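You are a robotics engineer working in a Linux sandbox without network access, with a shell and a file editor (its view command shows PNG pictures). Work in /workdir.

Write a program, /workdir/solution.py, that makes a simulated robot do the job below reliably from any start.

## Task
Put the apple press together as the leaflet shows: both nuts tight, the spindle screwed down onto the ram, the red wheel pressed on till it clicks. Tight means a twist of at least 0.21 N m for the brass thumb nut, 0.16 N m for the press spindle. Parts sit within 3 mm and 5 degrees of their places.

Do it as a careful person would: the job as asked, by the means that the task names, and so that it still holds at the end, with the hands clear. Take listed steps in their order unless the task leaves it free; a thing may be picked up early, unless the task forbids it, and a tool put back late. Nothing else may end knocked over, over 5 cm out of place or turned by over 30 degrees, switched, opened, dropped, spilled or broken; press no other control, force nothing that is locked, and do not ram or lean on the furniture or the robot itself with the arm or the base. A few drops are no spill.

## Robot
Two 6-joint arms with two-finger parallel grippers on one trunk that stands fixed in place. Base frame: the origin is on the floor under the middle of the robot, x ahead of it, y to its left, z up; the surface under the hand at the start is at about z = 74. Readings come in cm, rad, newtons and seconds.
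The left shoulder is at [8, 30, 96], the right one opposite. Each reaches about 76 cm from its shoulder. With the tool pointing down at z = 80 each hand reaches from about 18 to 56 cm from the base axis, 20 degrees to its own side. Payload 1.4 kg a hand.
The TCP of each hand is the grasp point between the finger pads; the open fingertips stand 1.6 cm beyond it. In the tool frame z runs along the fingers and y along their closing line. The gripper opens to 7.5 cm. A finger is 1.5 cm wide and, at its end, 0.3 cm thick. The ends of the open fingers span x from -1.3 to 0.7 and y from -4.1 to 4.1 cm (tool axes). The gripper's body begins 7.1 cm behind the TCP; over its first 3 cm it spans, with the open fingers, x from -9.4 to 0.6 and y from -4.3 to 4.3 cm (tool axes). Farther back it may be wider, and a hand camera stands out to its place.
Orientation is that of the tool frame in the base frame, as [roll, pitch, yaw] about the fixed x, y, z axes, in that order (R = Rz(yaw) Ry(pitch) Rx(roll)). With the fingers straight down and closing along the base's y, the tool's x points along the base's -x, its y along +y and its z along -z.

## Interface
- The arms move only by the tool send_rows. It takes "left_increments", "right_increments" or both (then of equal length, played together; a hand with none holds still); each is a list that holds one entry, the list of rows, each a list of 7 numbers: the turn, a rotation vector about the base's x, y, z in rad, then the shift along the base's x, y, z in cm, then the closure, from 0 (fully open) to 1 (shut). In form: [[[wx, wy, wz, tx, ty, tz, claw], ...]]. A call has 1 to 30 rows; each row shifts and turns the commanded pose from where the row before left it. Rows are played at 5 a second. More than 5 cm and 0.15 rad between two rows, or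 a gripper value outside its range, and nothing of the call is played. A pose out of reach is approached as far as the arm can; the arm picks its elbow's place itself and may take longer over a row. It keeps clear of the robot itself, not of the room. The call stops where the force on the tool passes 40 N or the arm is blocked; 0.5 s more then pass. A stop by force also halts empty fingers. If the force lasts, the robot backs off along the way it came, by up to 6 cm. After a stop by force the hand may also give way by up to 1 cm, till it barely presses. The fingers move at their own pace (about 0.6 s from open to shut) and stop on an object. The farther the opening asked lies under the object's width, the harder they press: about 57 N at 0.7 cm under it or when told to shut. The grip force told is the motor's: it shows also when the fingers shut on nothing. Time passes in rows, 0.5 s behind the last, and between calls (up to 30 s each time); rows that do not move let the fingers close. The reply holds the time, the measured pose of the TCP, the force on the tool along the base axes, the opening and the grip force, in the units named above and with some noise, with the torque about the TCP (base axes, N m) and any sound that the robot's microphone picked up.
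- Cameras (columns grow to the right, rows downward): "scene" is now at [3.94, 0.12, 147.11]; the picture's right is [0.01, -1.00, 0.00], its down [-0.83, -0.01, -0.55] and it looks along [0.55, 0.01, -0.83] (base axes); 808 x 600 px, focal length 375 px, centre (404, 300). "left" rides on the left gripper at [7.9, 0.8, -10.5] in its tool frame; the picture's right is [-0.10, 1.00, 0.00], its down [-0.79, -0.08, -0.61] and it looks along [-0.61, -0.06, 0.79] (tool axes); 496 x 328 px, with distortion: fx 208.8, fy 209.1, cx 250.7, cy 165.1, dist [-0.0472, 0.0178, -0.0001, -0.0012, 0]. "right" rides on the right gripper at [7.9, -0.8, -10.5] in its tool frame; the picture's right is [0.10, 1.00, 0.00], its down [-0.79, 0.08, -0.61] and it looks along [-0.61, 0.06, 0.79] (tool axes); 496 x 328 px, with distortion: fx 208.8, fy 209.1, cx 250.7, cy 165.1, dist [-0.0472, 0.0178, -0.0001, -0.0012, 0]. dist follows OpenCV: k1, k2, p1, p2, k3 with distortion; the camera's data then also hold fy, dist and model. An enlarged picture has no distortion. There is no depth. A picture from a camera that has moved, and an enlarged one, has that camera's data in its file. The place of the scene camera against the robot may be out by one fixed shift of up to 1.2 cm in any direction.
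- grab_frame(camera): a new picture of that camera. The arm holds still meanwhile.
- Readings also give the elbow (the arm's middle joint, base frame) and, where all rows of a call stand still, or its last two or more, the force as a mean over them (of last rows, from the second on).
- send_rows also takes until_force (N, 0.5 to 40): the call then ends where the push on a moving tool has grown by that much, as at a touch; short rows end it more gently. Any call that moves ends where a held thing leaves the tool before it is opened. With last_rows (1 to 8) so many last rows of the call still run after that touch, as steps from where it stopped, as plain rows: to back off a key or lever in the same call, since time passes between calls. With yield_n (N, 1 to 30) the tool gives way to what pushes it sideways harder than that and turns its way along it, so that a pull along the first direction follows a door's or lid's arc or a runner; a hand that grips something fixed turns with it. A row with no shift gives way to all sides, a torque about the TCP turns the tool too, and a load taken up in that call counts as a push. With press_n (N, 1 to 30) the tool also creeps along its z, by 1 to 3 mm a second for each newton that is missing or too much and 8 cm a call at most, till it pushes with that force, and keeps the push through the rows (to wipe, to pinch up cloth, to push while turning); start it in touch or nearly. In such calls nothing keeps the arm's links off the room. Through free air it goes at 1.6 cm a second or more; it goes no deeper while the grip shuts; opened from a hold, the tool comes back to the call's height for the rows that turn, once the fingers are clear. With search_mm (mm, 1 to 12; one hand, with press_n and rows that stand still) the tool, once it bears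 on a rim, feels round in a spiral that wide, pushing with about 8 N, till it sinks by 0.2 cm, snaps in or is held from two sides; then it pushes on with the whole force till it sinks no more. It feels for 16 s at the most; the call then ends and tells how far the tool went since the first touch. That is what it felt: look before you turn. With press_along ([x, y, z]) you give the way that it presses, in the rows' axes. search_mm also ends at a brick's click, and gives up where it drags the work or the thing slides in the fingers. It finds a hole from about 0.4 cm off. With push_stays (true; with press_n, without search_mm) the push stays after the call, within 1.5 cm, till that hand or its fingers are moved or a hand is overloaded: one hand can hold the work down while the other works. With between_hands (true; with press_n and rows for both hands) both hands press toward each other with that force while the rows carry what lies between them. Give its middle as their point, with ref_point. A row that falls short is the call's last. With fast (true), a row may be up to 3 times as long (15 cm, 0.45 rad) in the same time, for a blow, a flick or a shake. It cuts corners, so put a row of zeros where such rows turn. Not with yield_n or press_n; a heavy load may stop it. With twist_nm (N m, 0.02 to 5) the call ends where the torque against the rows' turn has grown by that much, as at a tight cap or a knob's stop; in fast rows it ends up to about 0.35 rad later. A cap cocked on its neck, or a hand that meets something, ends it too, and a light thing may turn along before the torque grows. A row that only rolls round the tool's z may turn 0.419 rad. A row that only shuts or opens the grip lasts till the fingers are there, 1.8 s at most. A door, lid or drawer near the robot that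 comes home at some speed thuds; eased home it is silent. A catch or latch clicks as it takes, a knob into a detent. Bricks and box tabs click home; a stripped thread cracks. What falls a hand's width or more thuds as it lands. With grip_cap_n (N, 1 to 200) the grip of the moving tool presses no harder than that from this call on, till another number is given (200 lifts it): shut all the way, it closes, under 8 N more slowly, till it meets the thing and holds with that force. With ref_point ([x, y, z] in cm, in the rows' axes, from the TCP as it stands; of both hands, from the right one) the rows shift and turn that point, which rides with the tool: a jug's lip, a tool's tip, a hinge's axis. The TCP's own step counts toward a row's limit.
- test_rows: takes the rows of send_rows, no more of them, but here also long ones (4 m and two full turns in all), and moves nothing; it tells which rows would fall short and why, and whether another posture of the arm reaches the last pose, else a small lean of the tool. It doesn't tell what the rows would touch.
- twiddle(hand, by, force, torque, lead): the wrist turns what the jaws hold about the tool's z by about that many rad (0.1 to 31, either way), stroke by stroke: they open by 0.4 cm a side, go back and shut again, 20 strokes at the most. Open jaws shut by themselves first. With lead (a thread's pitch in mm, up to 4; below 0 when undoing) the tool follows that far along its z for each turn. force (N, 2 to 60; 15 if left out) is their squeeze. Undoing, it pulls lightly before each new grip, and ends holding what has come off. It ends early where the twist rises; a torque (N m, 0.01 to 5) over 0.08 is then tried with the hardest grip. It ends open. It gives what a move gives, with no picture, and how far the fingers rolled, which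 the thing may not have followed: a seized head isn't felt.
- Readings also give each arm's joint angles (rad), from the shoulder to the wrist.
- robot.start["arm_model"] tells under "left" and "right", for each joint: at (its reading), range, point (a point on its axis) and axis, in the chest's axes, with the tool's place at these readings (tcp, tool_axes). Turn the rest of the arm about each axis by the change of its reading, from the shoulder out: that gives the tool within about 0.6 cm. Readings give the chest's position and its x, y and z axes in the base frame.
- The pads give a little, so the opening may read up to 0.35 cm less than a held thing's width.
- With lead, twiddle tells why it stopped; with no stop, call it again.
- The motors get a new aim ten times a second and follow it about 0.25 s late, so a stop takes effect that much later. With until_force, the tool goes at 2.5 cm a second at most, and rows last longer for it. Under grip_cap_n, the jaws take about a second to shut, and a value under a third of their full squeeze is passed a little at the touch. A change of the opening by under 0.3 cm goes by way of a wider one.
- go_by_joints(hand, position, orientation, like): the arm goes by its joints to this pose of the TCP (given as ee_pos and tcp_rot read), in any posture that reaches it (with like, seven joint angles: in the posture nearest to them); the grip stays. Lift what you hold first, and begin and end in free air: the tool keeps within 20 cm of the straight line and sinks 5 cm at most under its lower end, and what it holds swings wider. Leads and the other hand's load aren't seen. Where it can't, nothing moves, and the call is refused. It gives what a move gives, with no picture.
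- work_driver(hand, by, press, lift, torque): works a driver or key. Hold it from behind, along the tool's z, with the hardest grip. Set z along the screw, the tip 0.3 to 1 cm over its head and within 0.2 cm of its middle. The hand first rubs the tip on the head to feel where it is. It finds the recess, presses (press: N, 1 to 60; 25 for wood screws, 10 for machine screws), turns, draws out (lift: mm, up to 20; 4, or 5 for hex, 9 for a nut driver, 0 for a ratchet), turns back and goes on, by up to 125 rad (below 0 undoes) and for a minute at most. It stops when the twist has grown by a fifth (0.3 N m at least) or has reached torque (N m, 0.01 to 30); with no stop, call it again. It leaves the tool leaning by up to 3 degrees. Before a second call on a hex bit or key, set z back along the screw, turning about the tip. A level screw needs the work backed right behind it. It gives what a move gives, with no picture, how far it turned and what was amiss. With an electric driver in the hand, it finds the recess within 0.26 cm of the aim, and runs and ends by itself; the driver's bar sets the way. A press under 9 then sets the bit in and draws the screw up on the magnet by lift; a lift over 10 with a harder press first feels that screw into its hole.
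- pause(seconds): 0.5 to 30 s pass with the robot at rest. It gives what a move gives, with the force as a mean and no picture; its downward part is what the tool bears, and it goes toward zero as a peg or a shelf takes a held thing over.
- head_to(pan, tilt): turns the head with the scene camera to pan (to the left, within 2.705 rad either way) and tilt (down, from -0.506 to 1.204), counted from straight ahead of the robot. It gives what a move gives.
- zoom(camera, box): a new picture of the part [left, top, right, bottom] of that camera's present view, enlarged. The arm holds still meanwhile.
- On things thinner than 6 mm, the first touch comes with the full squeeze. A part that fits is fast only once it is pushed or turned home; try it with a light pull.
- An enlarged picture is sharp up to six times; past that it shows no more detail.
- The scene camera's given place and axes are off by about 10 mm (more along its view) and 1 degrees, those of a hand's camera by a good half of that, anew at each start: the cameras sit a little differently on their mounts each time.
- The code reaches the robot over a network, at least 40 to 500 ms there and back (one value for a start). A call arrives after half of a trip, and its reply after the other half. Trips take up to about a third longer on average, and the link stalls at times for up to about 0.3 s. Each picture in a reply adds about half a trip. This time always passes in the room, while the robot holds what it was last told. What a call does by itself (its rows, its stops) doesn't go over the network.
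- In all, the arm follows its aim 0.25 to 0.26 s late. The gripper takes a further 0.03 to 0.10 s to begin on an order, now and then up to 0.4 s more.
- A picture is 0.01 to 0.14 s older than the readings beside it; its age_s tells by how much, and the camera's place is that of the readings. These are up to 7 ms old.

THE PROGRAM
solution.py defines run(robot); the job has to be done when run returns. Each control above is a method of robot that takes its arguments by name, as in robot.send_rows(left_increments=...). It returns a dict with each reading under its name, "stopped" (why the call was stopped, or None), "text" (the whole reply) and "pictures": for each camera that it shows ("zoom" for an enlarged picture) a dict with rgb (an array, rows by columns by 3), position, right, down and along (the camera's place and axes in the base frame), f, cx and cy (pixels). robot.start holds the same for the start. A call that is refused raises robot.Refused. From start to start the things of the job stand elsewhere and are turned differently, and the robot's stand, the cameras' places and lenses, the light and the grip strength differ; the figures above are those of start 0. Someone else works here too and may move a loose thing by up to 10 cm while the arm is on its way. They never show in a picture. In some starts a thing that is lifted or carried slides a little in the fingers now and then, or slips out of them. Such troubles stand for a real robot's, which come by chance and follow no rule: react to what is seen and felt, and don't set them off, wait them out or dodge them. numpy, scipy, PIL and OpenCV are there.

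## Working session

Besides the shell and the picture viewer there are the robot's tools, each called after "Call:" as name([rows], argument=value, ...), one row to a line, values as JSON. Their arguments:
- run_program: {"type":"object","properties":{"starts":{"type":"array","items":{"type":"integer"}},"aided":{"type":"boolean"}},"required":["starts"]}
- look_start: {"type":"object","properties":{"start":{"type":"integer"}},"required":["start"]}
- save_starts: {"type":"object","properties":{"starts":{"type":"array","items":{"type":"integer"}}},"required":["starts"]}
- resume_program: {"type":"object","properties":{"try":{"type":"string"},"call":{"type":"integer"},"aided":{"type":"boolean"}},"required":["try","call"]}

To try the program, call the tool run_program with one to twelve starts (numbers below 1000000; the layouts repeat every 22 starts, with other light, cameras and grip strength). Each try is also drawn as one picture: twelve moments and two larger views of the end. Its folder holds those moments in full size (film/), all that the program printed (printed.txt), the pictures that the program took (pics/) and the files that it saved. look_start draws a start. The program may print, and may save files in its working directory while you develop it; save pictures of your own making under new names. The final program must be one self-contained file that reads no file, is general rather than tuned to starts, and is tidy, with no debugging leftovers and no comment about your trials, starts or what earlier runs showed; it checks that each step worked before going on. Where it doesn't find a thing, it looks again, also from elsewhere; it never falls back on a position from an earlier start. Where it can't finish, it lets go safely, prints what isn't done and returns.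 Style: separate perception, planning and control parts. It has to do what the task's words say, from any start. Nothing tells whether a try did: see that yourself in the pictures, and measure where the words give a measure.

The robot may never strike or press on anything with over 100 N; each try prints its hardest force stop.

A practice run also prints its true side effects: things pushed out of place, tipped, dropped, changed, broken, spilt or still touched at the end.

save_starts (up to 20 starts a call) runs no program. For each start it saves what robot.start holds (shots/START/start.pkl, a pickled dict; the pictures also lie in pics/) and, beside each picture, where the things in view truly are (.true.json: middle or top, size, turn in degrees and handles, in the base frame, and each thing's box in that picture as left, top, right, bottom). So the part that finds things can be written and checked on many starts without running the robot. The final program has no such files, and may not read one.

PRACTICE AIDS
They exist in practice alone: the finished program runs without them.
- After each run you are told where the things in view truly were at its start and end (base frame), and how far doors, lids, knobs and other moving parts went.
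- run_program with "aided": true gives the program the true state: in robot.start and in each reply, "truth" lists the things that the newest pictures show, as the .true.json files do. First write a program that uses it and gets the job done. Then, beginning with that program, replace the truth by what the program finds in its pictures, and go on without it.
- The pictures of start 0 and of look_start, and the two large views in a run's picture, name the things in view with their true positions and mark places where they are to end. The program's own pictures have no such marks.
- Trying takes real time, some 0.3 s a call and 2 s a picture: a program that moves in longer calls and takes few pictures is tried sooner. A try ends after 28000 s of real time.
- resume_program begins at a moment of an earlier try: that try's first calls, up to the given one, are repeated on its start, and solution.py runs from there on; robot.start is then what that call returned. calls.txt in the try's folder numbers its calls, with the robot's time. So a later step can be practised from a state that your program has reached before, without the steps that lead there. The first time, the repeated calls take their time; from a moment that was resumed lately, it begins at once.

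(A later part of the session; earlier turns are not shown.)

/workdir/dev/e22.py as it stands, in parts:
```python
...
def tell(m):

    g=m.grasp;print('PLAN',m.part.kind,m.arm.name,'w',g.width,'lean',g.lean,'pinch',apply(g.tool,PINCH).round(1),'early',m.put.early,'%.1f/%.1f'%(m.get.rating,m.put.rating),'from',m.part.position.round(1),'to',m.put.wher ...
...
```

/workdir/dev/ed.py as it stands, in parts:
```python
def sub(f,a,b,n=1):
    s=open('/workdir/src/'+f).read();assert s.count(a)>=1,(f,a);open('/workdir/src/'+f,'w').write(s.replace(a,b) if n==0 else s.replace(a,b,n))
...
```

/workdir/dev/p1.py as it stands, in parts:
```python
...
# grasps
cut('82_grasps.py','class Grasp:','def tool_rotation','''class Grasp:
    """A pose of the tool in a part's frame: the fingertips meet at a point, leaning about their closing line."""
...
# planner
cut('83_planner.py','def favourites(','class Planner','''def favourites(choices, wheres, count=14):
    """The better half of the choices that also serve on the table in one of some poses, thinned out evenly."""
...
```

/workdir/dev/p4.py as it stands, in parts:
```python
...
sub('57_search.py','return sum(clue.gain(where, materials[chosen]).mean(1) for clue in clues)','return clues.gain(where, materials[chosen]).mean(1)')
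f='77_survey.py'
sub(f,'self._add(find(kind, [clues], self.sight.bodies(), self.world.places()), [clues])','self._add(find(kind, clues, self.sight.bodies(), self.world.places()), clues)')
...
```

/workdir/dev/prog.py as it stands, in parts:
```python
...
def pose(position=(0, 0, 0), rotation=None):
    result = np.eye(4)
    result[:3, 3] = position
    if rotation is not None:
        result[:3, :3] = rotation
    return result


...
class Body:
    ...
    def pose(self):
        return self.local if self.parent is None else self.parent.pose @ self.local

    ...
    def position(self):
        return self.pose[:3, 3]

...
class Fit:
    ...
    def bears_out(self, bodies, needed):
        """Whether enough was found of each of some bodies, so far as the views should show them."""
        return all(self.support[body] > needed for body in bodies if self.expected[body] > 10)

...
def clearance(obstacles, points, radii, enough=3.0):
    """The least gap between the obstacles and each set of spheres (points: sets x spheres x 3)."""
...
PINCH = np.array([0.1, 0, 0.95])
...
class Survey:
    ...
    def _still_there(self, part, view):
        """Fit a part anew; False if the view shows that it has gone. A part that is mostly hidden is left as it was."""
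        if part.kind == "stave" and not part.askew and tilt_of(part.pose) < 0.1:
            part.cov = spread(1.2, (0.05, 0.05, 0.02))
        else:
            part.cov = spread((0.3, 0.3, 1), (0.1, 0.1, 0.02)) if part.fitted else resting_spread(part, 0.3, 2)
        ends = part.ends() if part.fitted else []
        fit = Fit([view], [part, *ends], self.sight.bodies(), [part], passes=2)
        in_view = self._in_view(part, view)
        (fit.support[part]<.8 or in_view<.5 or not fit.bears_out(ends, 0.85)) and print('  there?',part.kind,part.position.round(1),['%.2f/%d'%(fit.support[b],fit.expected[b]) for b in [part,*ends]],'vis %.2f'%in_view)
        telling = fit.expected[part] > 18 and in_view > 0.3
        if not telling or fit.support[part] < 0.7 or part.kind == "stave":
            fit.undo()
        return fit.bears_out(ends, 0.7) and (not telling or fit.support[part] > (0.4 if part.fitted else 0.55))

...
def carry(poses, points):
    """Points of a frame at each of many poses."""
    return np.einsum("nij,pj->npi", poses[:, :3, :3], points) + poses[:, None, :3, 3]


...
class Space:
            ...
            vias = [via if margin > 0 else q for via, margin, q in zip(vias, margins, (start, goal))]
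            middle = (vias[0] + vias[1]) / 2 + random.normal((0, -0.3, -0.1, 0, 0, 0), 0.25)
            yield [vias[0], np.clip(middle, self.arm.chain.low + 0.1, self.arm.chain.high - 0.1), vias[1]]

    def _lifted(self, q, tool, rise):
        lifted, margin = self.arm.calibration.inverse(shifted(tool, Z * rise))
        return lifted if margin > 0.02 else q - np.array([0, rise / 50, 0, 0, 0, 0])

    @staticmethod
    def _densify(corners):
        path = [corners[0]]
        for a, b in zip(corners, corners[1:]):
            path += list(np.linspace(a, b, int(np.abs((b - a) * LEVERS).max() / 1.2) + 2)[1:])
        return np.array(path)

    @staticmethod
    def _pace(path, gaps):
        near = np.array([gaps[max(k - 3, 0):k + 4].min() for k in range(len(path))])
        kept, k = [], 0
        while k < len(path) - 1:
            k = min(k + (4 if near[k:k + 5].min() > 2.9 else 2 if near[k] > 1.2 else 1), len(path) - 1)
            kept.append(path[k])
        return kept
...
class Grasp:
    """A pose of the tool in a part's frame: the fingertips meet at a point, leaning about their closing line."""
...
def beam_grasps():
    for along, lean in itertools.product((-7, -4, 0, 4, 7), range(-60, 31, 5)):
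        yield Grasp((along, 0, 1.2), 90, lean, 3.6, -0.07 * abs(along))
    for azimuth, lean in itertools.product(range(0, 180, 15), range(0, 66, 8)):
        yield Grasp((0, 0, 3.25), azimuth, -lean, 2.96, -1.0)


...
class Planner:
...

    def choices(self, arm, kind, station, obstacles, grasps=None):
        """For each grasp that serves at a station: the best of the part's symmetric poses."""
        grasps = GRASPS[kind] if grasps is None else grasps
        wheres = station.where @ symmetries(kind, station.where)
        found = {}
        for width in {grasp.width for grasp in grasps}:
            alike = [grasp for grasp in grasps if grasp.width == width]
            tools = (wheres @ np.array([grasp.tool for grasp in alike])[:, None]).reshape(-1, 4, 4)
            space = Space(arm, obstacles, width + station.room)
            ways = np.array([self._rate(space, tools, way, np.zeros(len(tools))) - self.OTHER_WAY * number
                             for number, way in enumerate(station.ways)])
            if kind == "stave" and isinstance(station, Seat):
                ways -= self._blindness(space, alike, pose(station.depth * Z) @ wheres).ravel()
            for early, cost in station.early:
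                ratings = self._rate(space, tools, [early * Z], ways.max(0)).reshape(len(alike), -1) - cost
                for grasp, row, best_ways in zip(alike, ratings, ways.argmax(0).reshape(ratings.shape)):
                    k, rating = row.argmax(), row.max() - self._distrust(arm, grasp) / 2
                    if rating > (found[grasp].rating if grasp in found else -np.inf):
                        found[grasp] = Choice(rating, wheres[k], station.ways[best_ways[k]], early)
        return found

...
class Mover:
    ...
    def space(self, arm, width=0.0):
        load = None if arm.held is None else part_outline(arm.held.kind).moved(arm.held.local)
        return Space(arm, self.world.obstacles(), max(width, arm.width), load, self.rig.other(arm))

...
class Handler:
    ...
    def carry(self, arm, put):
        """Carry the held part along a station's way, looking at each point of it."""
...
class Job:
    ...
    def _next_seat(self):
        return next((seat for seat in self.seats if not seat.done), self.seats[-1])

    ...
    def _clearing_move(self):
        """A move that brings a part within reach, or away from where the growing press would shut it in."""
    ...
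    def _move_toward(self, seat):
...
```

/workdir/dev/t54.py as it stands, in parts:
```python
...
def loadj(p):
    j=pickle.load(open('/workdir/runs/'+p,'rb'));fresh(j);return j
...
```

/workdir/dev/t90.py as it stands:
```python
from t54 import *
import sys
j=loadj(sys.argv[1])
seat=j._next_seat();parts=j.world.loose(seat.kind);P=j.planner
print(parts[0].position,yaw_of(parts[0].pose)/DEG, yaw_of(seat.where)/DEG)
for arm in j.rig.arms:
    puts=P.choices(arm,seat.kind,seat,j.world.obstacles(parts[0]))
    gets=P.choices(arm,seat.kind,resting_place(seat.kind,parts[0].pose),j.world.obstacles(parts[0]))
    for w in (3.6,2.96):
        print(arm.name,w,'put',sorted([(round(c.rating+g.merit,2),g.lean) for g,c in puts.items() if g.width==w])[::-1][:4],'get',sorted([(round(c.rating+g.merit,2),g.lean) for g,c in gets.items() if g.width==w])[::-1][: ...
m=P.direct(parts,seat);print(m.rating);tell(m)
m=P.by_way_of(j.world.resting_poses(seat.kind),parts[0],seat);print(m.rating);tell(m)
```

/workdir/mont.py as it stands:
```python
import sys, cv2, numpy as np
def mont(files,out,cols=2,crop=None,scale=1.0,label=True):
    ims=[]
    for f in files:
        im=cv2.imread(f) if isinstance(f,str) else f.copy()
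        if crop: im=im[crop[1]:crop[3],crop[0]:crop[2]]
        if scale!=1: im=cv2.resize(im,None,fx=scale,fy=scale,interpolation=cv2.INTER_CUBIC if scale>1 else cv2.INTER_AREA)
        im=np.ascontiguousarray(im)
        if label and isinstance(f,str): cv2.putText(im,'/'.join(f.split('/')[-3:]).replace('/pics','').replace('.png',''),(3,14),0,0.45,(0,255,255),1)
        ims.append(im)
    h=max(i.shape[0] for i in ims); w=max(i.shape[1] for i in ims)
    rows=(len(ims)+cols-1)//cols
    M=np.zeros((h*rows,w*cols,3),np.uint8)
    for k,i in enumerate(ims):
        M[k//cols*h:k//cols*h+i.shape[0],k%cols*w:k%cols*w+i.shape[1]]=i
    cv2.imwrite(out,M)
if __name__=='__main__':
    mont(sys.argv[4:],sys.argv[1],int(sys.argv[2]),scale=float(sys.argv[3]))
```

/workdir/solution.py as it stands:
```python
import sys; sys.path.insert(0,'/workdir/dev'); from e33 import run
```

```bash
cd /workdir; grep -n "not seen in the hand" -B32 -A14 runs/056_start25/log.txt | cut -c1-190 | head -75; cat build.py
```

```text
4- fix 3 r ok press 0.91/325 | hand turn [-0.   0.1 -0.1] shift [ 0.08  0.03 -0.08] | 0.1s
5- fix 4 l ok press 0.88/364 | hand turn [ 0.9  0.7 -1.9] shift [ 1.63  1.03 -0.34] | 0.2s
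6- fix 5 l ok press 0.90/379 | hand turn [ 0.1  1.2 -0.2] shift [ 0.13 -0.2   0.17] | 0.1s
7- fix 6 l ok press 0.88/298 | hand turn [ 0.  -0.1 -0. ] shift [-0.06  0.29 -0.01] | 0.1s
8- fix 7 l ok press 0.87/270 | hand turn [-0.   0.1  0.1] shift [0.06 0.03 0.05] | 0.1s
9-READY True call 38 t 76 missing []
10-   press [53.4 -9.4 74. ] -1
11-   leaflet [72.6 -4.2 74.4] 1
12-   rack [41.2 17.7 74. ] -1
13-   beam [ 35.8 -32.   74. ] 90
14-   ram [37.3 -0.4 74. ] 0
15-   block [ 44.5 -41.4  74. ] 89
16-   wheel [ 76.1 -48.1  74. ] 0
17-   black hoop [60.  19.9 74. ] 108
18-   flanged hoop [ 52.6 -31.9  74. ] 169
19-   nut [ 34.8 -54.   74. ] 0
20-   nut [ 60.9 -54.6  74. ] 0
21-   spindle [ 41.3 -14.7  74. ] 15
22-== STEP 1 stave call 38 t 76 real 12:10:18
23-PLAN stave right w 2.4 lean -70 pinch [0.  0.  9.8] early 0.0 -0.6/-0.1 from [46.3 11.4 74.6] to [ 78.8 -48.9  75.4] rake
24-   reach 0 turn [-0.1 -0.  -0. ] shift [-0.04 -0.12 -0.14] F [-1.3 -2.  -0.5] w 3.62
25- fix 8 r ok press 0.88/164 stave 0.97/39 | hand turn [-0.1  0.1  0.6] shift [-0.18  0.14 -0.37] | turn [-0. -0. -0.] shift [-0.04  0.01 -0.  ] 0.2s
26-   reach 1 turn [-0.1 -0.1 -0.4] shift [ 0.08 -0.19  0.06] F [1.1 0.6 2.4] w 3.62
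27-   reach 1 turn [-0.3  0.2 -0. ] shift [ 0.03 -0.04 -0.03] F [0.1 0.6 2.5] w 3.62
28-   closed 2.27 2.4
29-   reach 0 turn [0.  0.4 0.2] shift [-0.01 -0.12  0.04] F [-16.7   3.4   0.3] w 2.27
30- fix 10 r ok wheel 0.97/183 stave 0.96/151 | hand turn [ 0.2  0.2 -0.1] shift [-0.03  0.08 -0.19] | turn [ 0.5  0.3 -0.6] shift [ 0.1  -0.14 -0.12] 0.1s
31-   reach 2 turn [-0.  -0.  -0.1] shift [ 0.01 -0.01  0.26] F [ 3.4 -0.8  0.3] w 2.27
32-   reach 2 turn [ 0.1 -0.  -0.1] shift [-0.04  0.   -0.07] F [-0.4  0.2  0.2] w 2.27
33-   reach 1 turn [ 0.2 -0.2 -0.1] shift [0.1  0.02 0.01] F [-0.9  0.4  1.4] w 2.27
34- fix 12 r BAD rack 0.00/0 stave 0.00/0 | hand turn [0. 0. 0.] shift [0. 0. 0.] | turn [0. 0. 0.] shift [0. 0. 0.] 0.2s
35- fix 14 r BAD rack 0.00/0 stave 0.00/0 | hand turn [0. 0. 0.] shift [0. 0. 0.] | turn [0. 0. 0.] shift [0. 0. 0.] 0.1s
36:!! SETBACK ('the stave is not seen in the hand',) ['place', 'enter', 'hover', 'watch']
37:Setback: the stave is not seen in the hand
38-== STEP 2 stave call 67 t 160 real 12:11:50
39-   reach 1 turn [ 0.3 -0.1 -0.1] shift [0.02 0.06 0.16] F [0.1 2.  1.3] w 2.27
40- fix 16 r BAD rack 0.00/0 stave 0.00/0 | hand turn [0. 0. 0.] shift [0. 0. 0.] | turn [0. 0. 0.] shift [0. 0. 0.] 0.1s
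41- fix 18 r BAD rack 0.00/0 stave 0.00/0 | hand turn [0. 0. 0.] shift [0. 0. 0.] | turn [0. 0. 0.] shift [0. 0. 0.] 0.2s
42:!! SETBACK ('the stave is not seen in the hand',) ['place', 'enter', 'hover', 'watch']
43-   reach 5 turn [-2.3  2.2  1. ] shift [-0.5  -0.41 -1.61] F [-1.1 -0.6  6.8] w 2.27
44- panorama 20
45-  search stave (array([46.3, 11.7, 77.8]), 2, np.float64(1.4613586358635864), np.True_)
46-PLAN stave right w 2.4 lean -40 pinch [0.  0.  8.2] early 0 -0.2/-0.1 from [46.3 11.7 77.8] to [56.3 -4.6 78. ] seat
47-   reach 0 turn [-0.5  0.5 -0.1] shift [-0.07 -0.36 -0.12] F [0.8 1.  0.3] w 3.56
48- fix 20 r ok rack 1.00/141 stave 0.83/180 | hand turn [ 0.1 -0.1  0.1] shift [-0.14  0.01  0.17] | turn [-0.1  1.7  1.1] shift [ 0.58  0.19 -0.29] 0.3s
49-   reach 1 turn [-0.3  0.1  0.1] shift [ 0.   -0.18  0.09] F [-3.4 -3.7 -1.4] w 3.56
50-   reach 5 turn [-0.2  0.1 -0. ] shift [ 0.01  0.02 -0.2 ] F [-1.6 -2.5 -0.2] w 3.56
51-   closed 2.32 2.4
52-   reach 1 turn [-0.   0.  -0.1] shift [ 0.01 -0.13  0.29] F [-9.1 -2.8 -3.9] w 2.3
53- fix 22 r ok press 0.97/1001 stave 0.94/232 | hand turn [-0.  -0.1 -0. ] shift [ 0.04 -0.01  0.01] | turn [ 0.  -3.   0.2] shift [0.31 0.01 0.83] 0.3s
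54-   room [0.4  0.44] [1.9  1.55]
55-   reach 1 turn [-0.1  0.  -0.1] shift [-0.06  0.03  0.04] F [ 0.9 -0.4  2.6] w 2.3
56- fix 24 r ok press 0.96/1570 stave 0.93/226 | hand turn [-0.   0.  -0.1] shift [ 0.06 -0.14 -0.05] | turn [0.2 0.  0.3] shift [ 0.02  0.   -0.01] 0.3s
import glob,sys
s=''.join(open(f).read() for f in sorted(glob.glob('/workdir/src/*.py')))
open('/workdir/dev/prog.py','w').write(s)
if len(sys.argv)>1: open('/workdir/solution.py','w').write(s)
```

```bash
cd /workdir/runs/056_start25; python3 ../../mont.py ../../v/a.png 3 1 ov_008.jpg ov_010.jpg ov_012.jpg ov_009.jpg ov_011.jpg ov_013.jpg; cd /workdir; sed -n 1,140p src/40_edges.py
```

```text
# =============================================================================
# Perception: fitting the models' edges to pictures
# =============================================================================

def ramp(value, low, high):
    return np.clip((value - low) / (high - low), 0, 1)


def material_odds(rgb):
    """How well each colour suits each material (first axis), from 0 to 1."""
    r, g, b = np.moveaxis(rgb, -1, 0)
    value = np.maximum(np.maximum(r, g), b)
    coloured = ramp((r - b) / (value + 0.06), 0.15, 0.3)
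    yellowish = ramp((g - b) / np.maximum(r - b, 0.02), 0.2, 0.36)
    dark = ramp(value, 0.42, 0.24) * (1 - coloured)
    wood = coloured * yellowish
    red = np.maximum(coloured * (1 - yellowish), ramp(value, 0.14, 0.08))
    return np.stack([red, wood, np.maximum(wood, 0.5 * dark), 1 - 0.85 * coloured, np.maximum(dark, ramp(value, 0.3, 0.15)),
                     dark, (1 - coloured) * ramp(value, 0.1, 0.3), np.full_like(r, 0.8)])


class Camera(Body):
    """A camera, with the gains that make the table look plain grey in its pictures."""

    def __init__(self, name, picture, where, parent=None):
        super().__init__(name, [], where, parent, spread(0.7, 0.7))
        self.f, self.centre = picture["f"], np.array([picture["cx"], picture["cy"]])
        self.size = np.array(np.shape(picture["rgb"])[1::-1], float)
        self.gain = np.ones(3)

    def frame_round(self, points, border, zoom):
        """The box to enlarge, by zoom at the most, so as to see some points with a border in cm."""
        seen = apply(inv(self.pose), points)
        pixels = np.vstack([(seen[:, :2] + sign * border) * self.f / np.maximum(seen[:, 2:], 3) for sign in (-1, 1)])
        low, high = (np.clip(corner + self.centre, 0, self.size) for corner in (pixels.min(0), pixels.max(0)))
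        half = np.clip(np.max((high - low) / self.size), 1 / zoom, 1) * self.size / 2
        middle = np.clip((low + high) / 2, half, self.size - half)
        return [*(middle - half), *(middle + half)]

    def balance(self, view, table_points):
        colours = view.sample(view.project(table_points[view.shows(table_points)])[0][None])[0]
        change = 0.76 / np.median(colours[colours.sum(1) >= np.percentile(colours.sum(1), 40)], 0)
        self.gain = self.gain * change
        view.image *= change.astype(np.float32)


def camera_pose(picture):
    u, _, vt = np.linalg.svd(np.column_stack([picture["right"], picture["down"], picture["along"]]))
    return pose(picture["position"], u @ vt)


class View:
    """One picture without distortion, and the camera body that it was taken from."""

    def __init__(self, picture, camera):
        self.image = np.asarray(picture["rgb"], np.float32) * (camera.gain / 255).astype(np.float32)
        self.f = float(picture["f"])
        self.centre = np.array([picture["cx"], picture["cy"]], float) - 0.5
        self.size = np.array(self.image.shape[1::-1])
        self.camera = camera

    def project(self, points):
        """Pixels and depths of points."""
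        p = apply(inv(self.camera.pose), points)
        return self.centre + self.f * p[..., :2] / np.maximum(p[..., 2:], 1e-3), p[..., 2]

    def rays(self, pixels):
        flat = (np.asarray(pixels, float) - self.centre) / self.f
        return unit(np.concatenate([flat, np.ones(flat.shape[:-1] + (1,))], -1)) @ self.camera.pose[:3, :3].T

    def on_plane(self, pixels, height):
        eye, rays = self.camera.position, self.rays(pixels)
        return eye + rays * ((height - eye[2]) / np.minimum(rays[..., 2], -1e-3))[..., None]

    def shows(self, points, border=4):
        pixels, depth = self.project(points)
        return (depth > 2) & np.all((pixels > border) & (pixels < self.size - 1 - border), -1)

    def sample(self, pixels):
        flat = pixels.reshape(len(pixels), -1, 2).astype(np.float32)
        colours = cv2.remap(self.image, flat[..., 0], flat[..., 1], cv2.INTER_LINEAR, borderMode=cv2.BORDER_REPLICATE)
        return colours.reshape(pixels.shape[:-1] + (3,))


def cast(bodies, eye, rays):
    """Distance, material, normal and body number of what each ray meets first."""
    depth, material = np.full(len(rays), np.inf), np.full(len(rays), ROOM)
    normal, owner = np.zeros((len(rays), 3)), np.full(len(rays), -1)
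    for number, body in enumerate(bodies):
        if not body.solids:
            continue
        where = body.pose
        local_eye, local_rays = apply(inv(where), eye), rays @ where[:3, :3]
        offsets = np.array([s.centre for s in body.solids]) - local_eye
        limits = np.sum(offsets ** 2, 1) - np.array([s.reach for s in body.solids]) ** 2
        near = (local_rays @ offsets.T > np.sqrt(np.maximum(limits, 0))) | (limits < 0)
        for k in np.flatnonzero(near.any(0)):
            chosen = np.flatnonzero(near[:, k])
            t, normals = body.solids[k].hit(local_eye, local_rays[chosen])
            first = t < depth[chosen]
            chosen = chosen[first]
            depth[chosen], normal[chosen] = t[first], normals[first] @ where[:3, :3].T
            material[chosen], owner[chosen] = body.solids[k].material, number
    return depth, material, normal, owner


class Edges:
    """The edge points of some bodies that a view should show, with what lies on their two sides."""

    def __init__(self, view, targets, bodies, spacing):
        eye = view.camera.position
        pieces = []
        for number, body in enumerate(targets):
            where = body.pose
            local_eye = apply(inv(where), eye)
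            for solid in body.solids:
                step = max(spacing * np.linalg.norm(solid.centre - local_eye) / view.f, 0.15)
                p, t, insets = solid.edges(local_eye, step)
                pieces.append((apply(where, p), t @ where[:3, :3].T, insets @ where[:3, :3].T, np.full(len(p), number)))
        points, tangents, insets, owner = map(np.concatenate, zip(*pieces))
        sight = unit(points - eye)
        keep = np.flatnonzero(view.shows(points) & (np.abs(np.sum(sight * tangents, 1)) < 0.98))
        length = np.linalg.norm(points[keep] - eye, axis=1)
        keep = keep[cast(bodies, eye, sight[keep])[0] > length - 0.08]
        across = unit(np.cross(sight[keep], tangents[keep]))
        sides = [cast(bodies, eye, unit(sight[keep] + sign * 1.6 / view.f * across)) for sign in (-1, 1)]
        (depth_a, material_a, normal_a, _), (depth_b, material_b, normal_b, _) = sides
        length = np.linalg.norm(points[keep] - eye, axis=1)
        gap = np.abs(np.minimum(depth_a, 1e3) - np.minimum(depth_b, 1e3))
        real = (material_a != material_b) | (np.sum(normal_a * normal_b, 1) < 0.6) | (gap > 1.5)
        real &= np.minimum(depth_a, depth_b) > length - 1.2
        keep = keep[real]
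        self.points, self.owner = points[keep] + insets[keep], owner[keep]
        self.materials = np.stack([material_a[real], material_b[real]], 1)
        self.pixels, self.depth = view.project(self.points)
        along = unit(view.project(self.points + 0.01 * tangents[keep])[0] - self.pixels)
        self.normals = along[:, ::-1] * (1, -1)
        ahead = view.project(self.points + 0.01 * across[real])[0] - self.pixels
```

View /workdir/v/a.png

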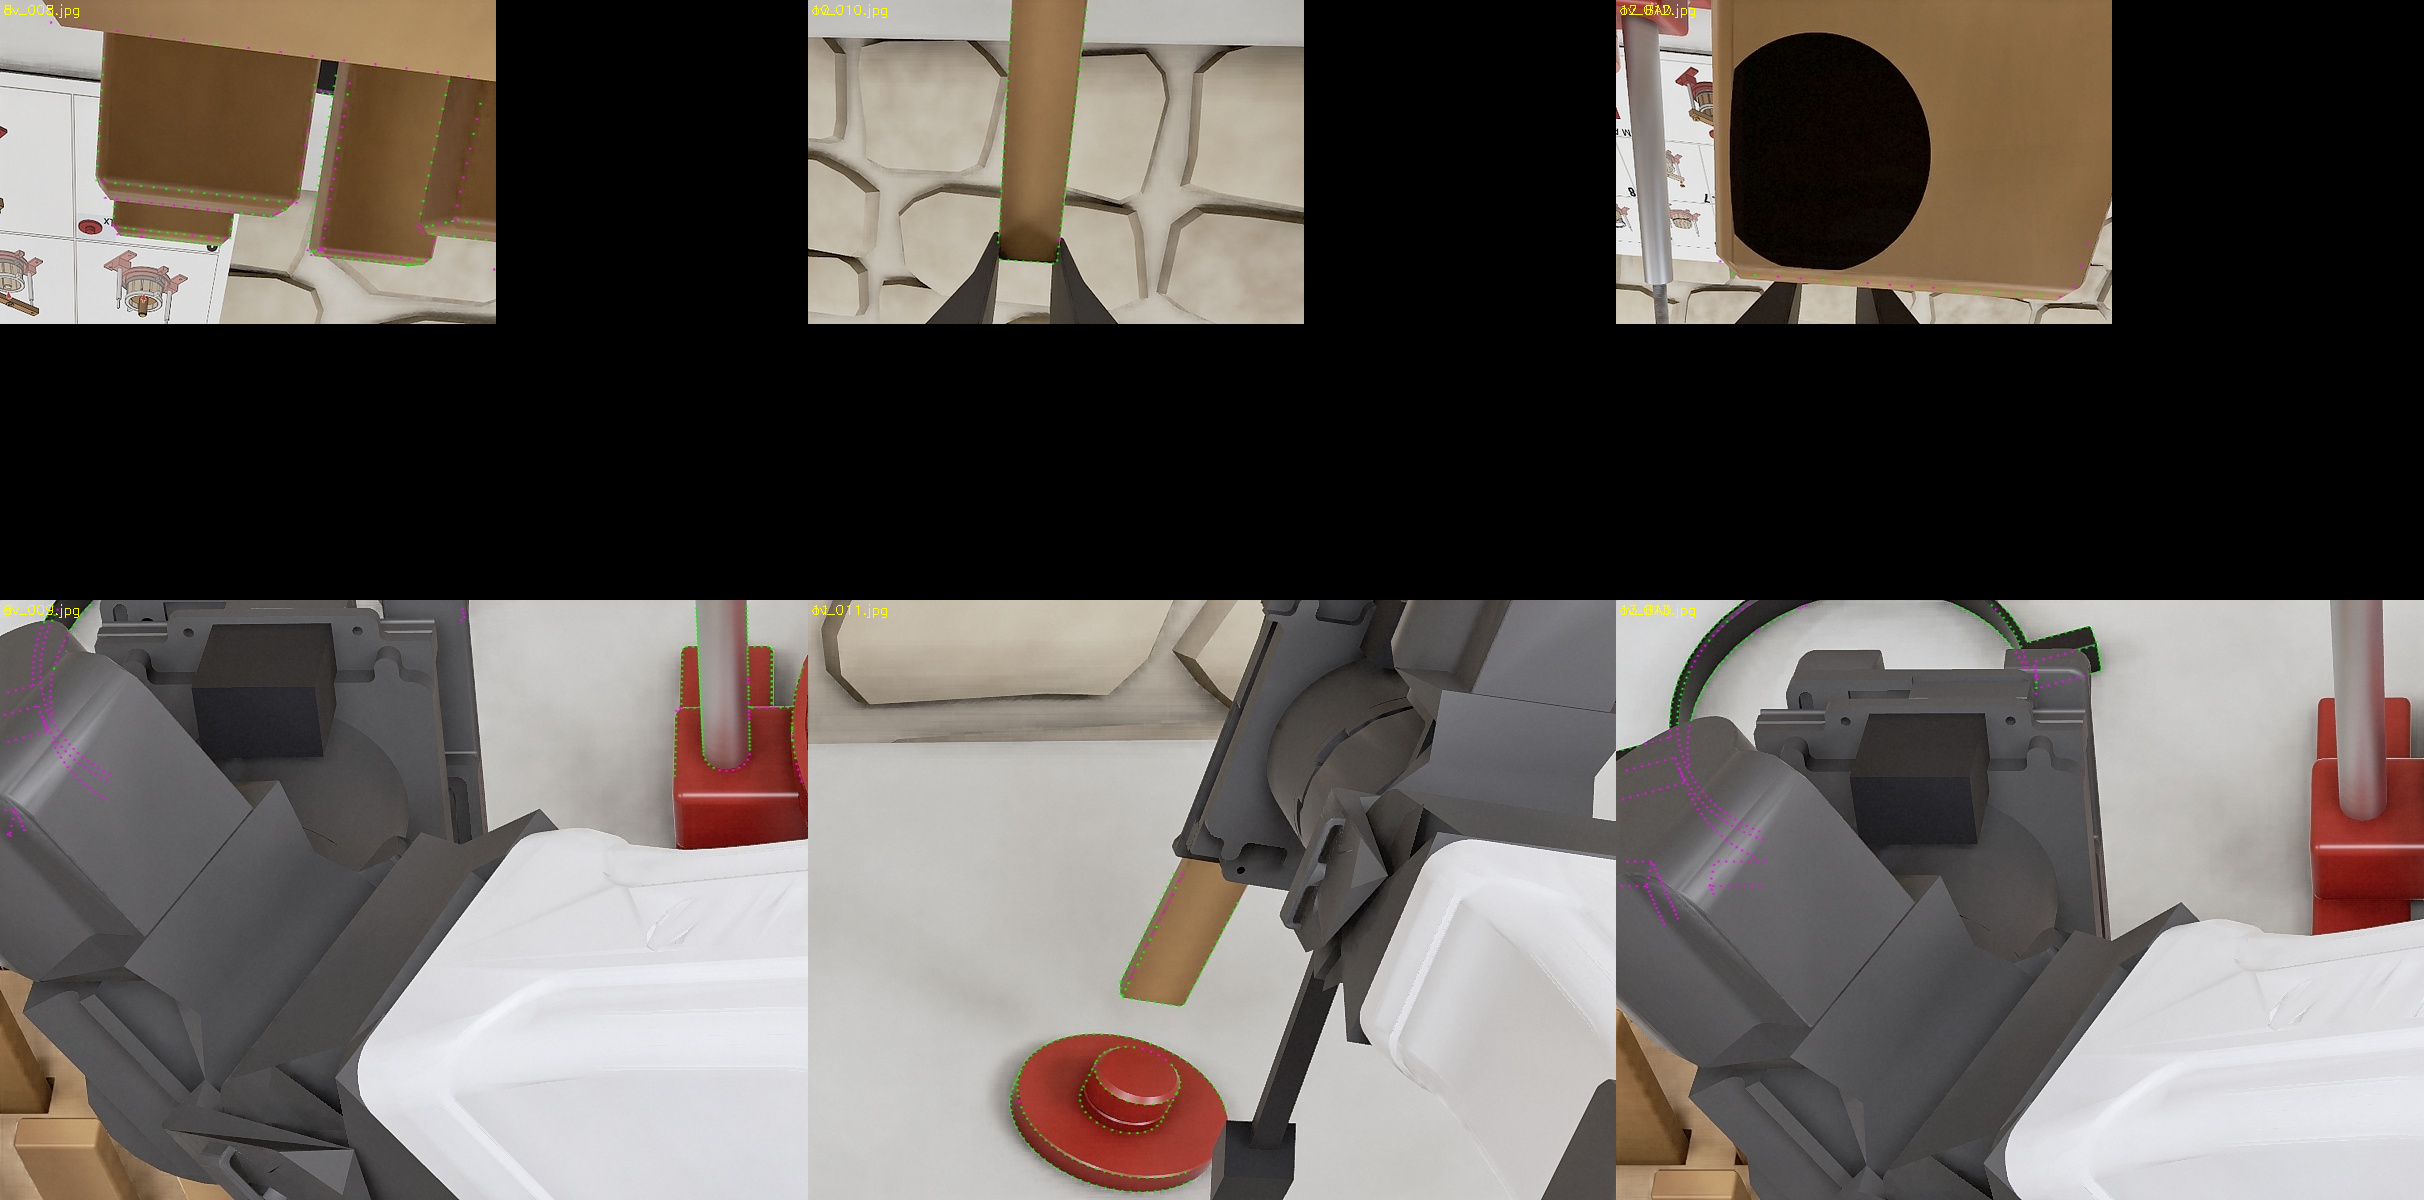

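```bash
cd /workdir/dev; cat ed.py; python3 - <<'E'
from ed import *
sub('82_grasps.py','''itertools.product(range(0, 180, 15), range(0, 66, 8)):
        yield Grasp((0, 0, 3.25), azimuth, -lean, 2.96, -1.0)''','''itertools.product(range(-30, 31, 10), range(0, 66, 8)):
        yield Grasp((0, 0, 3.25), azimuth, -lean, 2.96, -2.4 - 0.006 * abs(azimuth))''')
sub('83_planner.py','''    def choices(self, arm, kind, station, obstacles, grasps=None):''','''    @staticmethod
    def _screened(space, tools):
        """What each tool pose loses because something stands between the hand's camera and the fingertips."""
        sight_line = np.linspace(space.arm.camera.local[:3, 3], PINCH, 14)[:-2]
        return 0.7 * (clearance(space.obstacles, carry(tools, sight_line), 0, 0.5) < 0.3)

    def choices(self, arm, kind, station, obstacles, grasps=None):''')
sub('83_planner.py','''pose(station.depth * Z) @ wheres).ravel()
''','''pose(station.depth * Z) @ wheres).ravel()
            elif kind == "stave" and station.depth:
                ways -= self._screened(space, pose((station.depth + 0.8) * Z) @ tools)
''')
sub('77_survey.py','''        (fit.support[part]<.8 or in_view<.5 or not fit.bears_out(ends, 0.85)) and print('  there?',part.kind,part.position.round(1),['%.2f/%d'%(fit.support[b],fit.expected[b]) for b in [part,*ends]],'vis %.2f'%in_view)
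''','''        print('  there?',part.kind,part.position.round(1),['%.2f/%d'%(fit.support[b],fit.expected[b]) for b in [part,*ends]],'vis %.2f'%in_view) if fit.support[part]<.8 or not fit.bears_out(ends, 0.85) else 0
''')
E
cd ..; cat > build.py <<'E'
import glob,sys,re
s=''.join(open(f).read() for f in sorted(glob.glob('/workdir/src/*.py')))
open('/workdir/dev/prog.py','w').write(s)
final=''.join(l for l in s.splitlines(True) if not re.match(r"\s*(print\('|first=arm\.pose)",l))
open('/workdir/dev/final.py','w').write(final)
if len(sys.argv)>1: open('/workdir/solution.py','w').write(final)
E
python3 build.py; python3 -m pyflakes dev/final.py 2>&1 | head; grep -n "print" dev/final.py; cd dev; python3 t90.py 056_start24/s18.pkl | tail -4; cat > t93.py <<'E'
from t54 import *
for f in ('056_start25/s01.pkl','056_start25/s04.pkl','056_start27/s03.pkl','056_start28/s03.pkl'):
    j=loadj(f);t=time.time();j.at_hand=set() if 's01' in f or '28' in f else j.at_hand
    tell(j._clearing_move() or j._move_toward(j._next_seat()));print(time.time()-t)
import glob
for r in ('048_start13','048_start0','048_start4','056_start27'):
    for f in sorted(glob.glob('/workdir/runs/%s/s*.pkl'%r))[12:]:
        j=loadj(f[14:])
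        if j._next_seat().kind=='beam':
            t=time.time();m=j._move_toward(j._next_seat());tell(m);print(r,m.rating,time.time()-t);break
E
python3 t93.py 2>&1 | cut -c1-180
```

```text
def sub(f,a,b,n=1):
    s=open('/workdir/src/'+f).read();assert s.count(a)>=1,(f,a);open('/workdir/src/'+f,'w').write(s.replace(a,b) if n==0 else s.replace(a,b,n))
def cut(f,a,b,new=''):
    s=open('/workdir/src/'+f).read();i=s.index(a);j=s.index(b,i) if b else len(s);open('/workdir/src/'+f,'w').write(s[:i]+new+s[j:])
python3.13: No module named pyflakes
2815:            print(f"Setback: {setback}")
2836:        print("Not done: " + (", ".join(undone) or "everything") if undone or not self.seats else "The press is assembled.")
-2.5211168151155867
PLAN beam right w 2.96 lean -40 pinch [0.  0.  3.3] early 0 -0.1/-0.0 from [ 48.4 -54.1  74. ] to [ 57.8 -15.1  91.5] seat
-3.609936400722934
PLAN beam right w 3.6 lean -10 pinch [0.  0.  1.2] early 0.0 -0.2/-0.2 from [ 48.4 -54.1  74. ] to [ 48. -36.  74.] table
PLAN stave right w 2.4 lean -70 pinch [0.  0.  9.8] early 0.0 -0.6/-0.1 from [41.1 11.4 74.6] to [ 78.9 -48.9  75.4] rake
6.439399480819702
PLAN stave right w 1.0 lean -60 pinch [0.  0.  8.2] early 0 -0.1/-0.8 from [46.4 15.6 74.6] to [59.  -9.5 78. ] seat
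0.6072518825531006
PLAN stave right w 1.0 lean -50 pinch [0.  0.  6.8] early 0 -0.0/-0.4 from [34.7 10.4 74.6] to [ 52.9 -10.1  78. ] seat
0.8294556140899658
PLAN nut right w 3.08 lean -51 pinch [0.  0.  1.4] early 0.0 -0.5/-0.2 from [ 62.3 -11.2  74. ] to [ 60. -28.  74.] table
20.83571696281433
PLAN beam left w 3.6 lean -50 pinch [-4.   0.   1.2] early 0 -0.2/-0.5 from [ 31.8 -27.2  74. ] to [52.3  0.1 91.5] seat
048_start13 -1.0354207750087348 0.1922588348388672
PLAN beam left w 3.6 lean -50 pinch [0.  0.  1.2] early 0 -0.2/-0.4 from [ 31. -26.  74.] to [52.3 -0.1 91.5] seat
048_start0 -0.5908122449589863 0.2053694725036621
PLAN beam left w 3.6 lean -50 pinch [-7.   0.   1.2] early 0 -0.2/-0.2 from [ 33.8 -34.   74. ] to [51.2  0.3 91.5] seat
048_start4 -0.8928790216214031 0.2090003490447998
PLAN beam right w 3.6 lean -35 pinch [0.  0.  1.2] early 0 -0.3/-0.1 from [ 31.6 -29.4  74. ] to [ 47.3 -10.2  91.5] seat
056_start27 -0.38315851437466086 0.3000771999359131
```

```bash
cd /workdir; echo "import sys; sys.path.insert(0,'/workdir/dev'); from e22 import run" > solution.py
```

```text
(no output)
```

Call:
run_program(starts=[29,31,32,33])

```text
start 29: the program ran to its end; ended at 2774 s after 1229 calls; force stops 0; side effects: none; picture: runs/063_start29/film.png
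truly, at the start (base frame, cm): oak stave middle [34.3, 33.3, 79.6], turned -90.0 degrees; oak stave middle [34.3, 29.1, 79.6], turned -90.0 degrees; oak stave middle [34.3, 24.9, 79.6], turned -90.0 degrees; oak stave middle [34.3, 20.7, 79.6], turned -90.0 degrees; oak stave middle [39.5, 33.3, 79.6], turned -90.0 degrees; oak stave middle [39.5, 29.1, 79.6], turned -90.0 degrees; oak stave middle [39.5, 24.9, 79.6], turned -90.0 degrees; oak stave middle [39.5, 20.7, 79.6], turned -90.0 degrees; oak stave middle [44.7, 33.3, 79.6], turned -90.0 degrees; oak stave middle [44.7, 29.1, 79.6], turned -90.0 degrees; oak stave middle [44.7, 24.9, 79.6], turned -90.0 degrees; oak stave middle [44.7, 20.7, 79.6], turned -90.0 degrees; black hoop middle [66.8, 29.8, 74.8], turned -12.0 degrees; flanged hoop middle [49.1, -22.5, 74.8], turned 168.0 degrees; pressing ram middle [38.1, 1.8, 78.9], turned 63.0 degrees; cross beam middle [34.8, -26.6, 75.6], turned -88.0 degrees
truly, at the end (base frame, cm): oak stave middle [46.5, 0.0, 83.0], turned 90.0 degrees; oak stave middle [47.2, 2.8, 83.0], turned -119.0 degrees; oak stave middle [49.2, 4.8, 83.0], turned -150.0 degrees; oak stave middle [56.8, -2.8, 83.0], turned -120.0 degrees; oak stave middle [57.6, 0.0, 83.0], turned -90.0 degrees; oak stave middle [54.8, -4.9, 83.0], turned -149.0 degrees; oak stave middle [56.8, 2.8, 83.0], turned -60.0 degrees; oak stave middle [54.8, 4.8, 83.0], turned -30.0 degrees; oak stave middle [52.0, 5.6, 83.0], turned 1.0 degrees; oak stave middle [52.0, -5.6, 83.0], turned 0.0 degrees; oak stave middle [49.2, -4.8, 83.0], turned -30.0 degrees; oak stave middle [47.2, -2.7, 83.0], turned -60.0 degrees; black hoop middle [51.9, 0.0, 80.8], turned 0.0 degrees; flanged hoop middle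 [52.3, 0.0, 87.5], turned 180.0 degrees; pressing ram middle [52.1, 0.0, 84.9], turned 64.0 degrees; cross beam middle [51.9, 0.0, 93.1], turned -90.0 degrees

start 31: the program ran to its end; ended at 2188 s after 1144 calls; force stops 0; side effects: none; picture: runs/063_start31/film.png
truly, at the start (base frame, cm): oak stave middle [34.3, 38.3, 79.6], turned -90.0 degrees; oak stave middle [34.3, 34.1, 79.6], turned -90.0 degrees; oak stave middle [34.3, 29.9, 79.6], turned -90.0 degrees; oak stave middle [34.3, 25.7, 79.6], turned -90.0 degrees; oak stave middle [39.5, 38.3, 79.6], turned -90.0 degrees; oak stave middle [39.5, 34.1, 79.6], turned -90.0 degrees; oak stave middle [39.5, 29.9, 79.6], turned -90.0 degrees; oak stave middle [39.5, 25.7, 79.6], turned -90.0 degrees; oak stave middle [44.7, 38.3, 79.6], turned -90.0 degrees; oak stave middle [44.7, 34.1, 79.6], turned -90.0 degrees; oak stave middle [44.7, 29.9, 79.6], turned -90.0 degrees; oak stave middle [44.7, 25.7, 79.6], turned -90.0 degrees; black hoop middle [64.6, 39.6, 74.8], turned -6.0 degrees; flanged hoop middle [56.3, -20.5, 74.8], turned 175.0 degrees; pressing ram middle [34.2, 2.4, 78.9], turned 2.0 degrees; cross beam middle [33.4, -23.1, 75.6], turned -89.0 degrees
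truly, at the end (base frame, cm): oak stave middle [54.8, 9.8, 83.0], turned 151.0 degrees; oak stave middle [46.5, 5.0, 83.0], turned 90.0 degrees; oak stave middle [47.2, 7.8, 83.0], turned -120.0 degrees; oak stave middle [52.0, -0.6, 83.0], turned -180.0 degrees; oak stave middle [56.8, 7.8, 83.0], turned 120.0 degrees; oak stave middle [54.8, 0.1, 83.0], turned -149.0 degrees; oak stave middle [57.6, 5.0, 83.0], turned -90.0 degrees; oak stave middle [56.9, 2.2, 83.0], turned -120.0 degrees; oak stave middle [47.2, 2.2, 83.0], turned 120.0 degrees; oak stave middle [49.2, 0.1, 83.0], turned 150.0 degrees; oak stave middle [52.0, 10.6, 83.0], turned -180.0 degrees; oak stave middle [49.2, 9.8, 83.0], turned 30.0 degrees; black hoop middle [51.9, 5.1, 80.8], turned 0.0 degrees; flanged hoop middle [52.2, 4.9, 87.5], turned 180.0 degrees; pressing ram middle [52.1, 5.0, 84.9], turned 12.0 degrees; cross beam middle [52.0, 4.9, 93.1], turned -90.0 degrees

start 32: the program ran to its end; ended at 2787 s after 1170 calls; force stops 0; side effects: none; picture: runs/063_start32/film.png
truly, at the start (base frame, cm): oak stave middle [34.3, 28.3, 79.6], turned -90.0 degrees; oak stave middle [34.3, 24.1, 79.6], turned -90.0 degrees; oak stave middle [34.3, 19.9, 79.6], turned -90.0 degrees; oak stave middle [34.3, 15.7, 79.6], turned -90.0 degrees; oak stave middle [39.5, 28.3, 79.6], turned -90.0 degrees; oak stave middle [39.5, 24.1, 79.6], turned -90.0 degrees; oak stave middle [39.5, 19.9, 79.6], turned -90.0 degrees; oak stave middle [39.5, 15.7, 79.6], turned -90.0 degrees; oak stave middle [44.7, 28.3, 79.6], turned -90.0 degrees; oak stave middle [44.7, 24.1, 79.6], turned -90.0 degrees; oak stave middle [44.7, 19.9, 79.6], turned -90.0 degrees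; oak stave middle [44.7, 15.7, 79.6], turned -90.0 degrees; black hoop middle [66.3, 20.6, 74.8], turned 174.0 degrees; flanged hoop middle [62.3, -27.1, 74.8], turned -123.0 degrees; pressing ram middle [38.5, 3.5, 78.9], turned 178.0 degrees; cross beam middle [33.5, -32.6, 75.6], turned -85.0 degrees
truly, at the end (base frame, cm): oak stave middle [52.0, -10.6, 83.0], turned -180.0 degrees; oak stave middle [47.2, -2.2, 83.0], turned -120.0 degrees; oak stave middle [49.2, -0.2, 83.0], turned -150.0 degrees; oak stave middle [56.8, -7.8, 83.0], turned -120.0 degrees; oak stave middle [56.8, -2.2, 83.0], turned -60.0 degrees; oak stave middle [54.8, -9.8, 83.0], turned -149.0 degrees; oak stave middle [49.2, -9.8, 83.0], turned -30.0 degrees; oak stave middle [57.6, -5.0, 83.0], turned -91.0 degrees; oak stave middle [52.0, 0.5, 83.0], turned 1.0 degrees; oak stave middle [47.2, -7.8, 83.0], turned -60.0 degrees; oak stave middle [46.4, -5.0, 83.0], turned -90.0 degrees; oak stave middle [54.8, -0.2, 83.0], turned -30.0 degrees; black hoop middle [51.9, -4.9, 80.8], turned 180.0 degrees; flanged hoop middle [52.2, -4.9, 87.5], turned 180.0 degrees; pressing ram middle [52.2, -4.9, 84.9], turned 157.0 degrees; cross beam middle [52.0, -5.1, 93.1], turned -90.0 degrees

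start 33: the program ran to its end; ended at 3251 s after 1503 calls; force stops 0; side effects: none; picture: runs/063_start33/film.png
truly, at the start (base frame, cm): oak stave middle [39.3, 38.3, 79.6], turned -90.0 degrees; oak stave middle [39.3, 34.1, 79.6], turned -90.0 degrees; oak stave middle [39.3, 29.9, 79.6], turned -90.0 degrees; oak stave middle [39.3, 25.7, 79.6], turned -90.0 degrees; oak stave middle [44.5, 38.3, 79.6], turned -90.0 degrees; oak stave middle [44.5, 34.1, 79.6], turned -90.0 degrees; oak stave middle [44.5, 29.9, 79.6], turned -90.0 degrees; oak stave middle [44.5, 25.7, 79.6], turned -90.0 degrees; oak stave middle [49.7, 38.3, 79.6], turned -90.0 degrees; oak stave middle [49.7, 34.1, 79.6], turned -90.0 degrees; oak stave middle [49.7, 29.9, 79.6], turned -90.0 degrees; oak stave middle [49.7, 25.7, 79.6], turned -90.0 degrees; black hoop middle [72.5, 41.5, 74.8], turned 129.0 degrees; flanged hoop middle [63.2, -16.2, 74.8], turned 3.0 degrees; pressing ram middle [41.9, 7.3, 78.9], turned -94.0 degrees; cross beam middle [40.4, -21.7, 75.6], turned -87.0 degrees
truly, at the end (base frame, cm): oak stave middle [59.8, 9.8, 83.0], turned 150.0 degrees; oak stave middle [61.8, 7.8, 83.0], turned 120.0 degrees; oak stave middle [62.7, 5.0, 83.0], turned -90.0 degrees; oak stave middle [59.8, 0.2, 83.0], turned -150.0 degrees; oak stave middle [54.2, 9.8, 83.0], turned -150.0 degrees; oak stave middle [57.0, 10.6, 83.0], turned -180.0 degrees; oak stave middle [57.0, -0.6, 83.0], turned -180.0 degrees; oak stave middle [61.9, 2.2, 83.0], turned -120.0 degrees; oak stave middle [54.2, 0.2, 83.0], turned 150.0 degrees; oak stave middle [51.4, 5.0, 83.0], turned 90.0 degrees; oak stave middle [52.1, 7.8, 83.0], turned -120.0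 degrees; oak stave middle [52.2, 2.2, 83.0], turned -60.0 degrees; black hoop middle [57.1, 5.0, 80.8], turned -180.0 degrees; flanged hoop middle [57.1, 5.0, 87.5], turned 0.0 degrees; pressing ram middle [57.2, 5.0, 84.9], turned -93.0 degrees; cross beam middle [57.0, 4.9, 93.1], turned -91.0 degrees
```

```bash
cd /workdir; ./sm.sh 63
```

```text
=== runs/063_start29
READY True call 38 t 90 missing []
3 stave t240 f30 | stave r w1.0 -40 -0.0/-1.1 . .
5 stave t394 f54 | stave l w1.0 -20 -0.2/-1.2 . . .
13 black hoop t915 f152 | black l w0.96 -35 -0.2/-0.7 .
14 flanged hoop t986 f164 | flanged r w0.96 -45 -0.3/-0.1 .
15 ram t1093 f176 | ram l w2.96 -34 -0.0/-0.1 !!f178 'the ram does not come up' 'pick']
16 ram t1125 f178 | ram l w2.96 -46 -0.0/-0.1 .
17 beam t1212 f192 | beam l w3.6 -50 -0.2/-0.4 .
18 nut t1281 f202 | nut r w3.08 -28 -0.2/-0.1 .
19 nut t1356 f214 0.75 0.60 0.45 0.32 0.18 0.05 # stopped stopped in row 13 (right hand): the torque grew by the a 0.00
20 nut t1867 f228 | nut r w3.08 -49 -0.2/-0.1 . .
21 nut t1960 f244 0.76 0.61 0.47 0.31 0.17 0.04 # stopped stopped in row 4 (left hand): the torque grew by the amo -0.01
22 spindle t2343 f258 | spindle r w3.18 -46 -0.0/-0.0 .
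23 spindle t2427 f268 1.65 1.25 0.92 0.65 0.31 # stopped stopped in row 9 (left hand): the torque grew by the amo 0.04
24 wheel t2689 f280 | wheel r w3.18 -46 -0.1/-0.2 . # ['heard: snap']
The press is assembled.
END call 1229 t 2770
=== runs/063_start31
READY True call 36 t 70 missing []
13 black hoop t633 f138 | black l w0.96 -35 -0.2/-0.7 .
14 flanged hoop t680 f150 | flanged r w0.96 -35 -0.2/-0.1 .
15 ram t734 f162 | ram l w2.96 -34 -0.0/-0.1 .
16 beam t796 f172 | beam l w3.6 -50 -0.2/-1.3 .
17 nut t855 f184 | nut r w3.08 -34 -0.2/-0.1 .
18 nut t919 f196 0.74 0.60 0.46 0.32 0.16 0.03 # stopped stopped in row 15 (right hand): the torque grew by the a -0.03
19 nut t1331 f210 | nut l w3.08 -40 -0.2/-0.1 .
20 nut t1385 f222 0.75 0.60 0.45 0.31 0.17 0.03 # stopped stopped in row 2 (left hand): the torque grew by the amo -0.01
21 spindle t1766 f236 | spindle r w3.18 -55 -0.0/-0.0 .
22 spindle t1840 f246 1.61 1.27 0.93 0.60 0.27 # stopped stopped in row 5 (left hand): the torque grew by the amo 0.02
23 wheel t2123 f258 | wheel r w3.18 -51 -0.2/-0.2 . # ['heard: snap']
The press is assembled.
END call 1144 t 2187
=== runs/063_start32
READY True call 38 t 93 missing []
9 stave t555 f90 | stave r w1.0 -40 -0.0/-0.2 . .
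13 black hoop t847 f140 | black l w0.96 -35 -0.2/-0.7 .
14 flanged hoop t911 f152 | flanged r w0.96 -40 -0.3/-0.1 .
15 ram t1000 f164 | ram r w2.96 -34 -0.0/-0.1 .
16 beam t1072 f174 | beam l w3.6 -50 -0.2/-0.3 .
17 nut t1141 f186 | nut r w3.08 -25 -0.2/-0.1 .
18 nut t1192 f196 0.73 0.58 0.44 0.29 0.15 0.02 # stopped stopped in row 10 (right hand): the torque grew by the a -0.02
19 nut t1698 f210 | nut r w3.08 -46 -0.2/-0.1 .
20 nut t1783 f222 0.74 0.59 0.45 0.31 0.16 0.01 # stopped stopped in row 4 (left hand): the torque grew by the amo -0.02
21 spindle t2297 f236 | spindle r w3.18 -43 -0.0/-0.0 .
22 spindle t2371 f246 1.58 1.19 0.85 0.52 0.20 # stopped stopped in row 5 (right hand): the torque grew by the am -0.04
23 wheel t2712 f258 | wheel r w3.18 -40 -0.1/-0.1 . # ['heard: snap']
The press is assembled.
END call 1170 t 2783
=== runs/063_start33
READY True call 36 t 85 missing []
1 stave t85 f7 | stave l w2.4 -50 -0.2/-0.6 . .
2 stave t179 f20 | stave l w2.4 -50 -0.0/-0.4 . .
4 stave t356 f48 | stave l w1.0 -40 -0.2/-1.3 . .
5 stave t439 f62 | stave l w1.0 -30 -0.1/-1.2 . !!f72 'the stave does not sit right' '_carry_out']
6 stave t505 f72 | stave l w1.0 -30 -1.8/-1.7 . .
7 stave t607 f86 | stave l w1.0 -40 -0.2/-1.0 . .
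9 stave t754 f112 | stave l w1.0 -40 -0.2/-0.3 . .
10 stave t826 f128 | stave l w2.4 -30 -0.2/-0.9 . . . . . . .
12 stave t1130 f174 | stave l w1.0 -40 -0.3/-0.2 . .
14 black hoop t1271 f202 | black l w0.26 -50 -1.0/-1.0 TABLE
15 black hoop t1330 f212 | black l w0.96 -45 -0.3/-0.2 .
16 flanged hoop t1389 f222 | flanged r w0.96 -35 -0.2/-0.1 .
17 ram t1446 f232 | ram l w2.96 -37 -0.0/-0.1 .
18 beam t1501 f242 | beam l w2.96 -48 -0.0/-0.0 . .
19 nut t1598 f256 | nut r w3.08 -37 -0.2/-0.1 .
20 nut t1656 f268 0.79 0.67 0.55 0.41 0.31 0.19 0.02 # stopped stopped in row 22 (right hand): the torque grew by the a -0.01
21 nut t2066 f284 | nut r w3.08 -19 -0.2/-0.2 TABLE
22 nut t2127 f294 | nut l w3.08 -31 -0.2/-0.1 . .
23 nut t2212 f310 0.75 0.61 0.47 0.34 0.19 0.05 # stopped stopped in row 18 (left hand): the torque grew by the am 0.01
24 spindle t2700 f324 | spindle l w3.18 -49 -0.0/-0.0 .
25 spindle t2772 f334 1.60 1.19 0.97 0.63 0.38 0.05 # stopped stopped in row 26 (left hand): the torque grew by the am -0.04
26 wheel t3150 f348 | wheel r w3.18 -52 -0.2/-0.3 . # ['heard: snap']
The press is assembled.
END call 1503 t 3248
```

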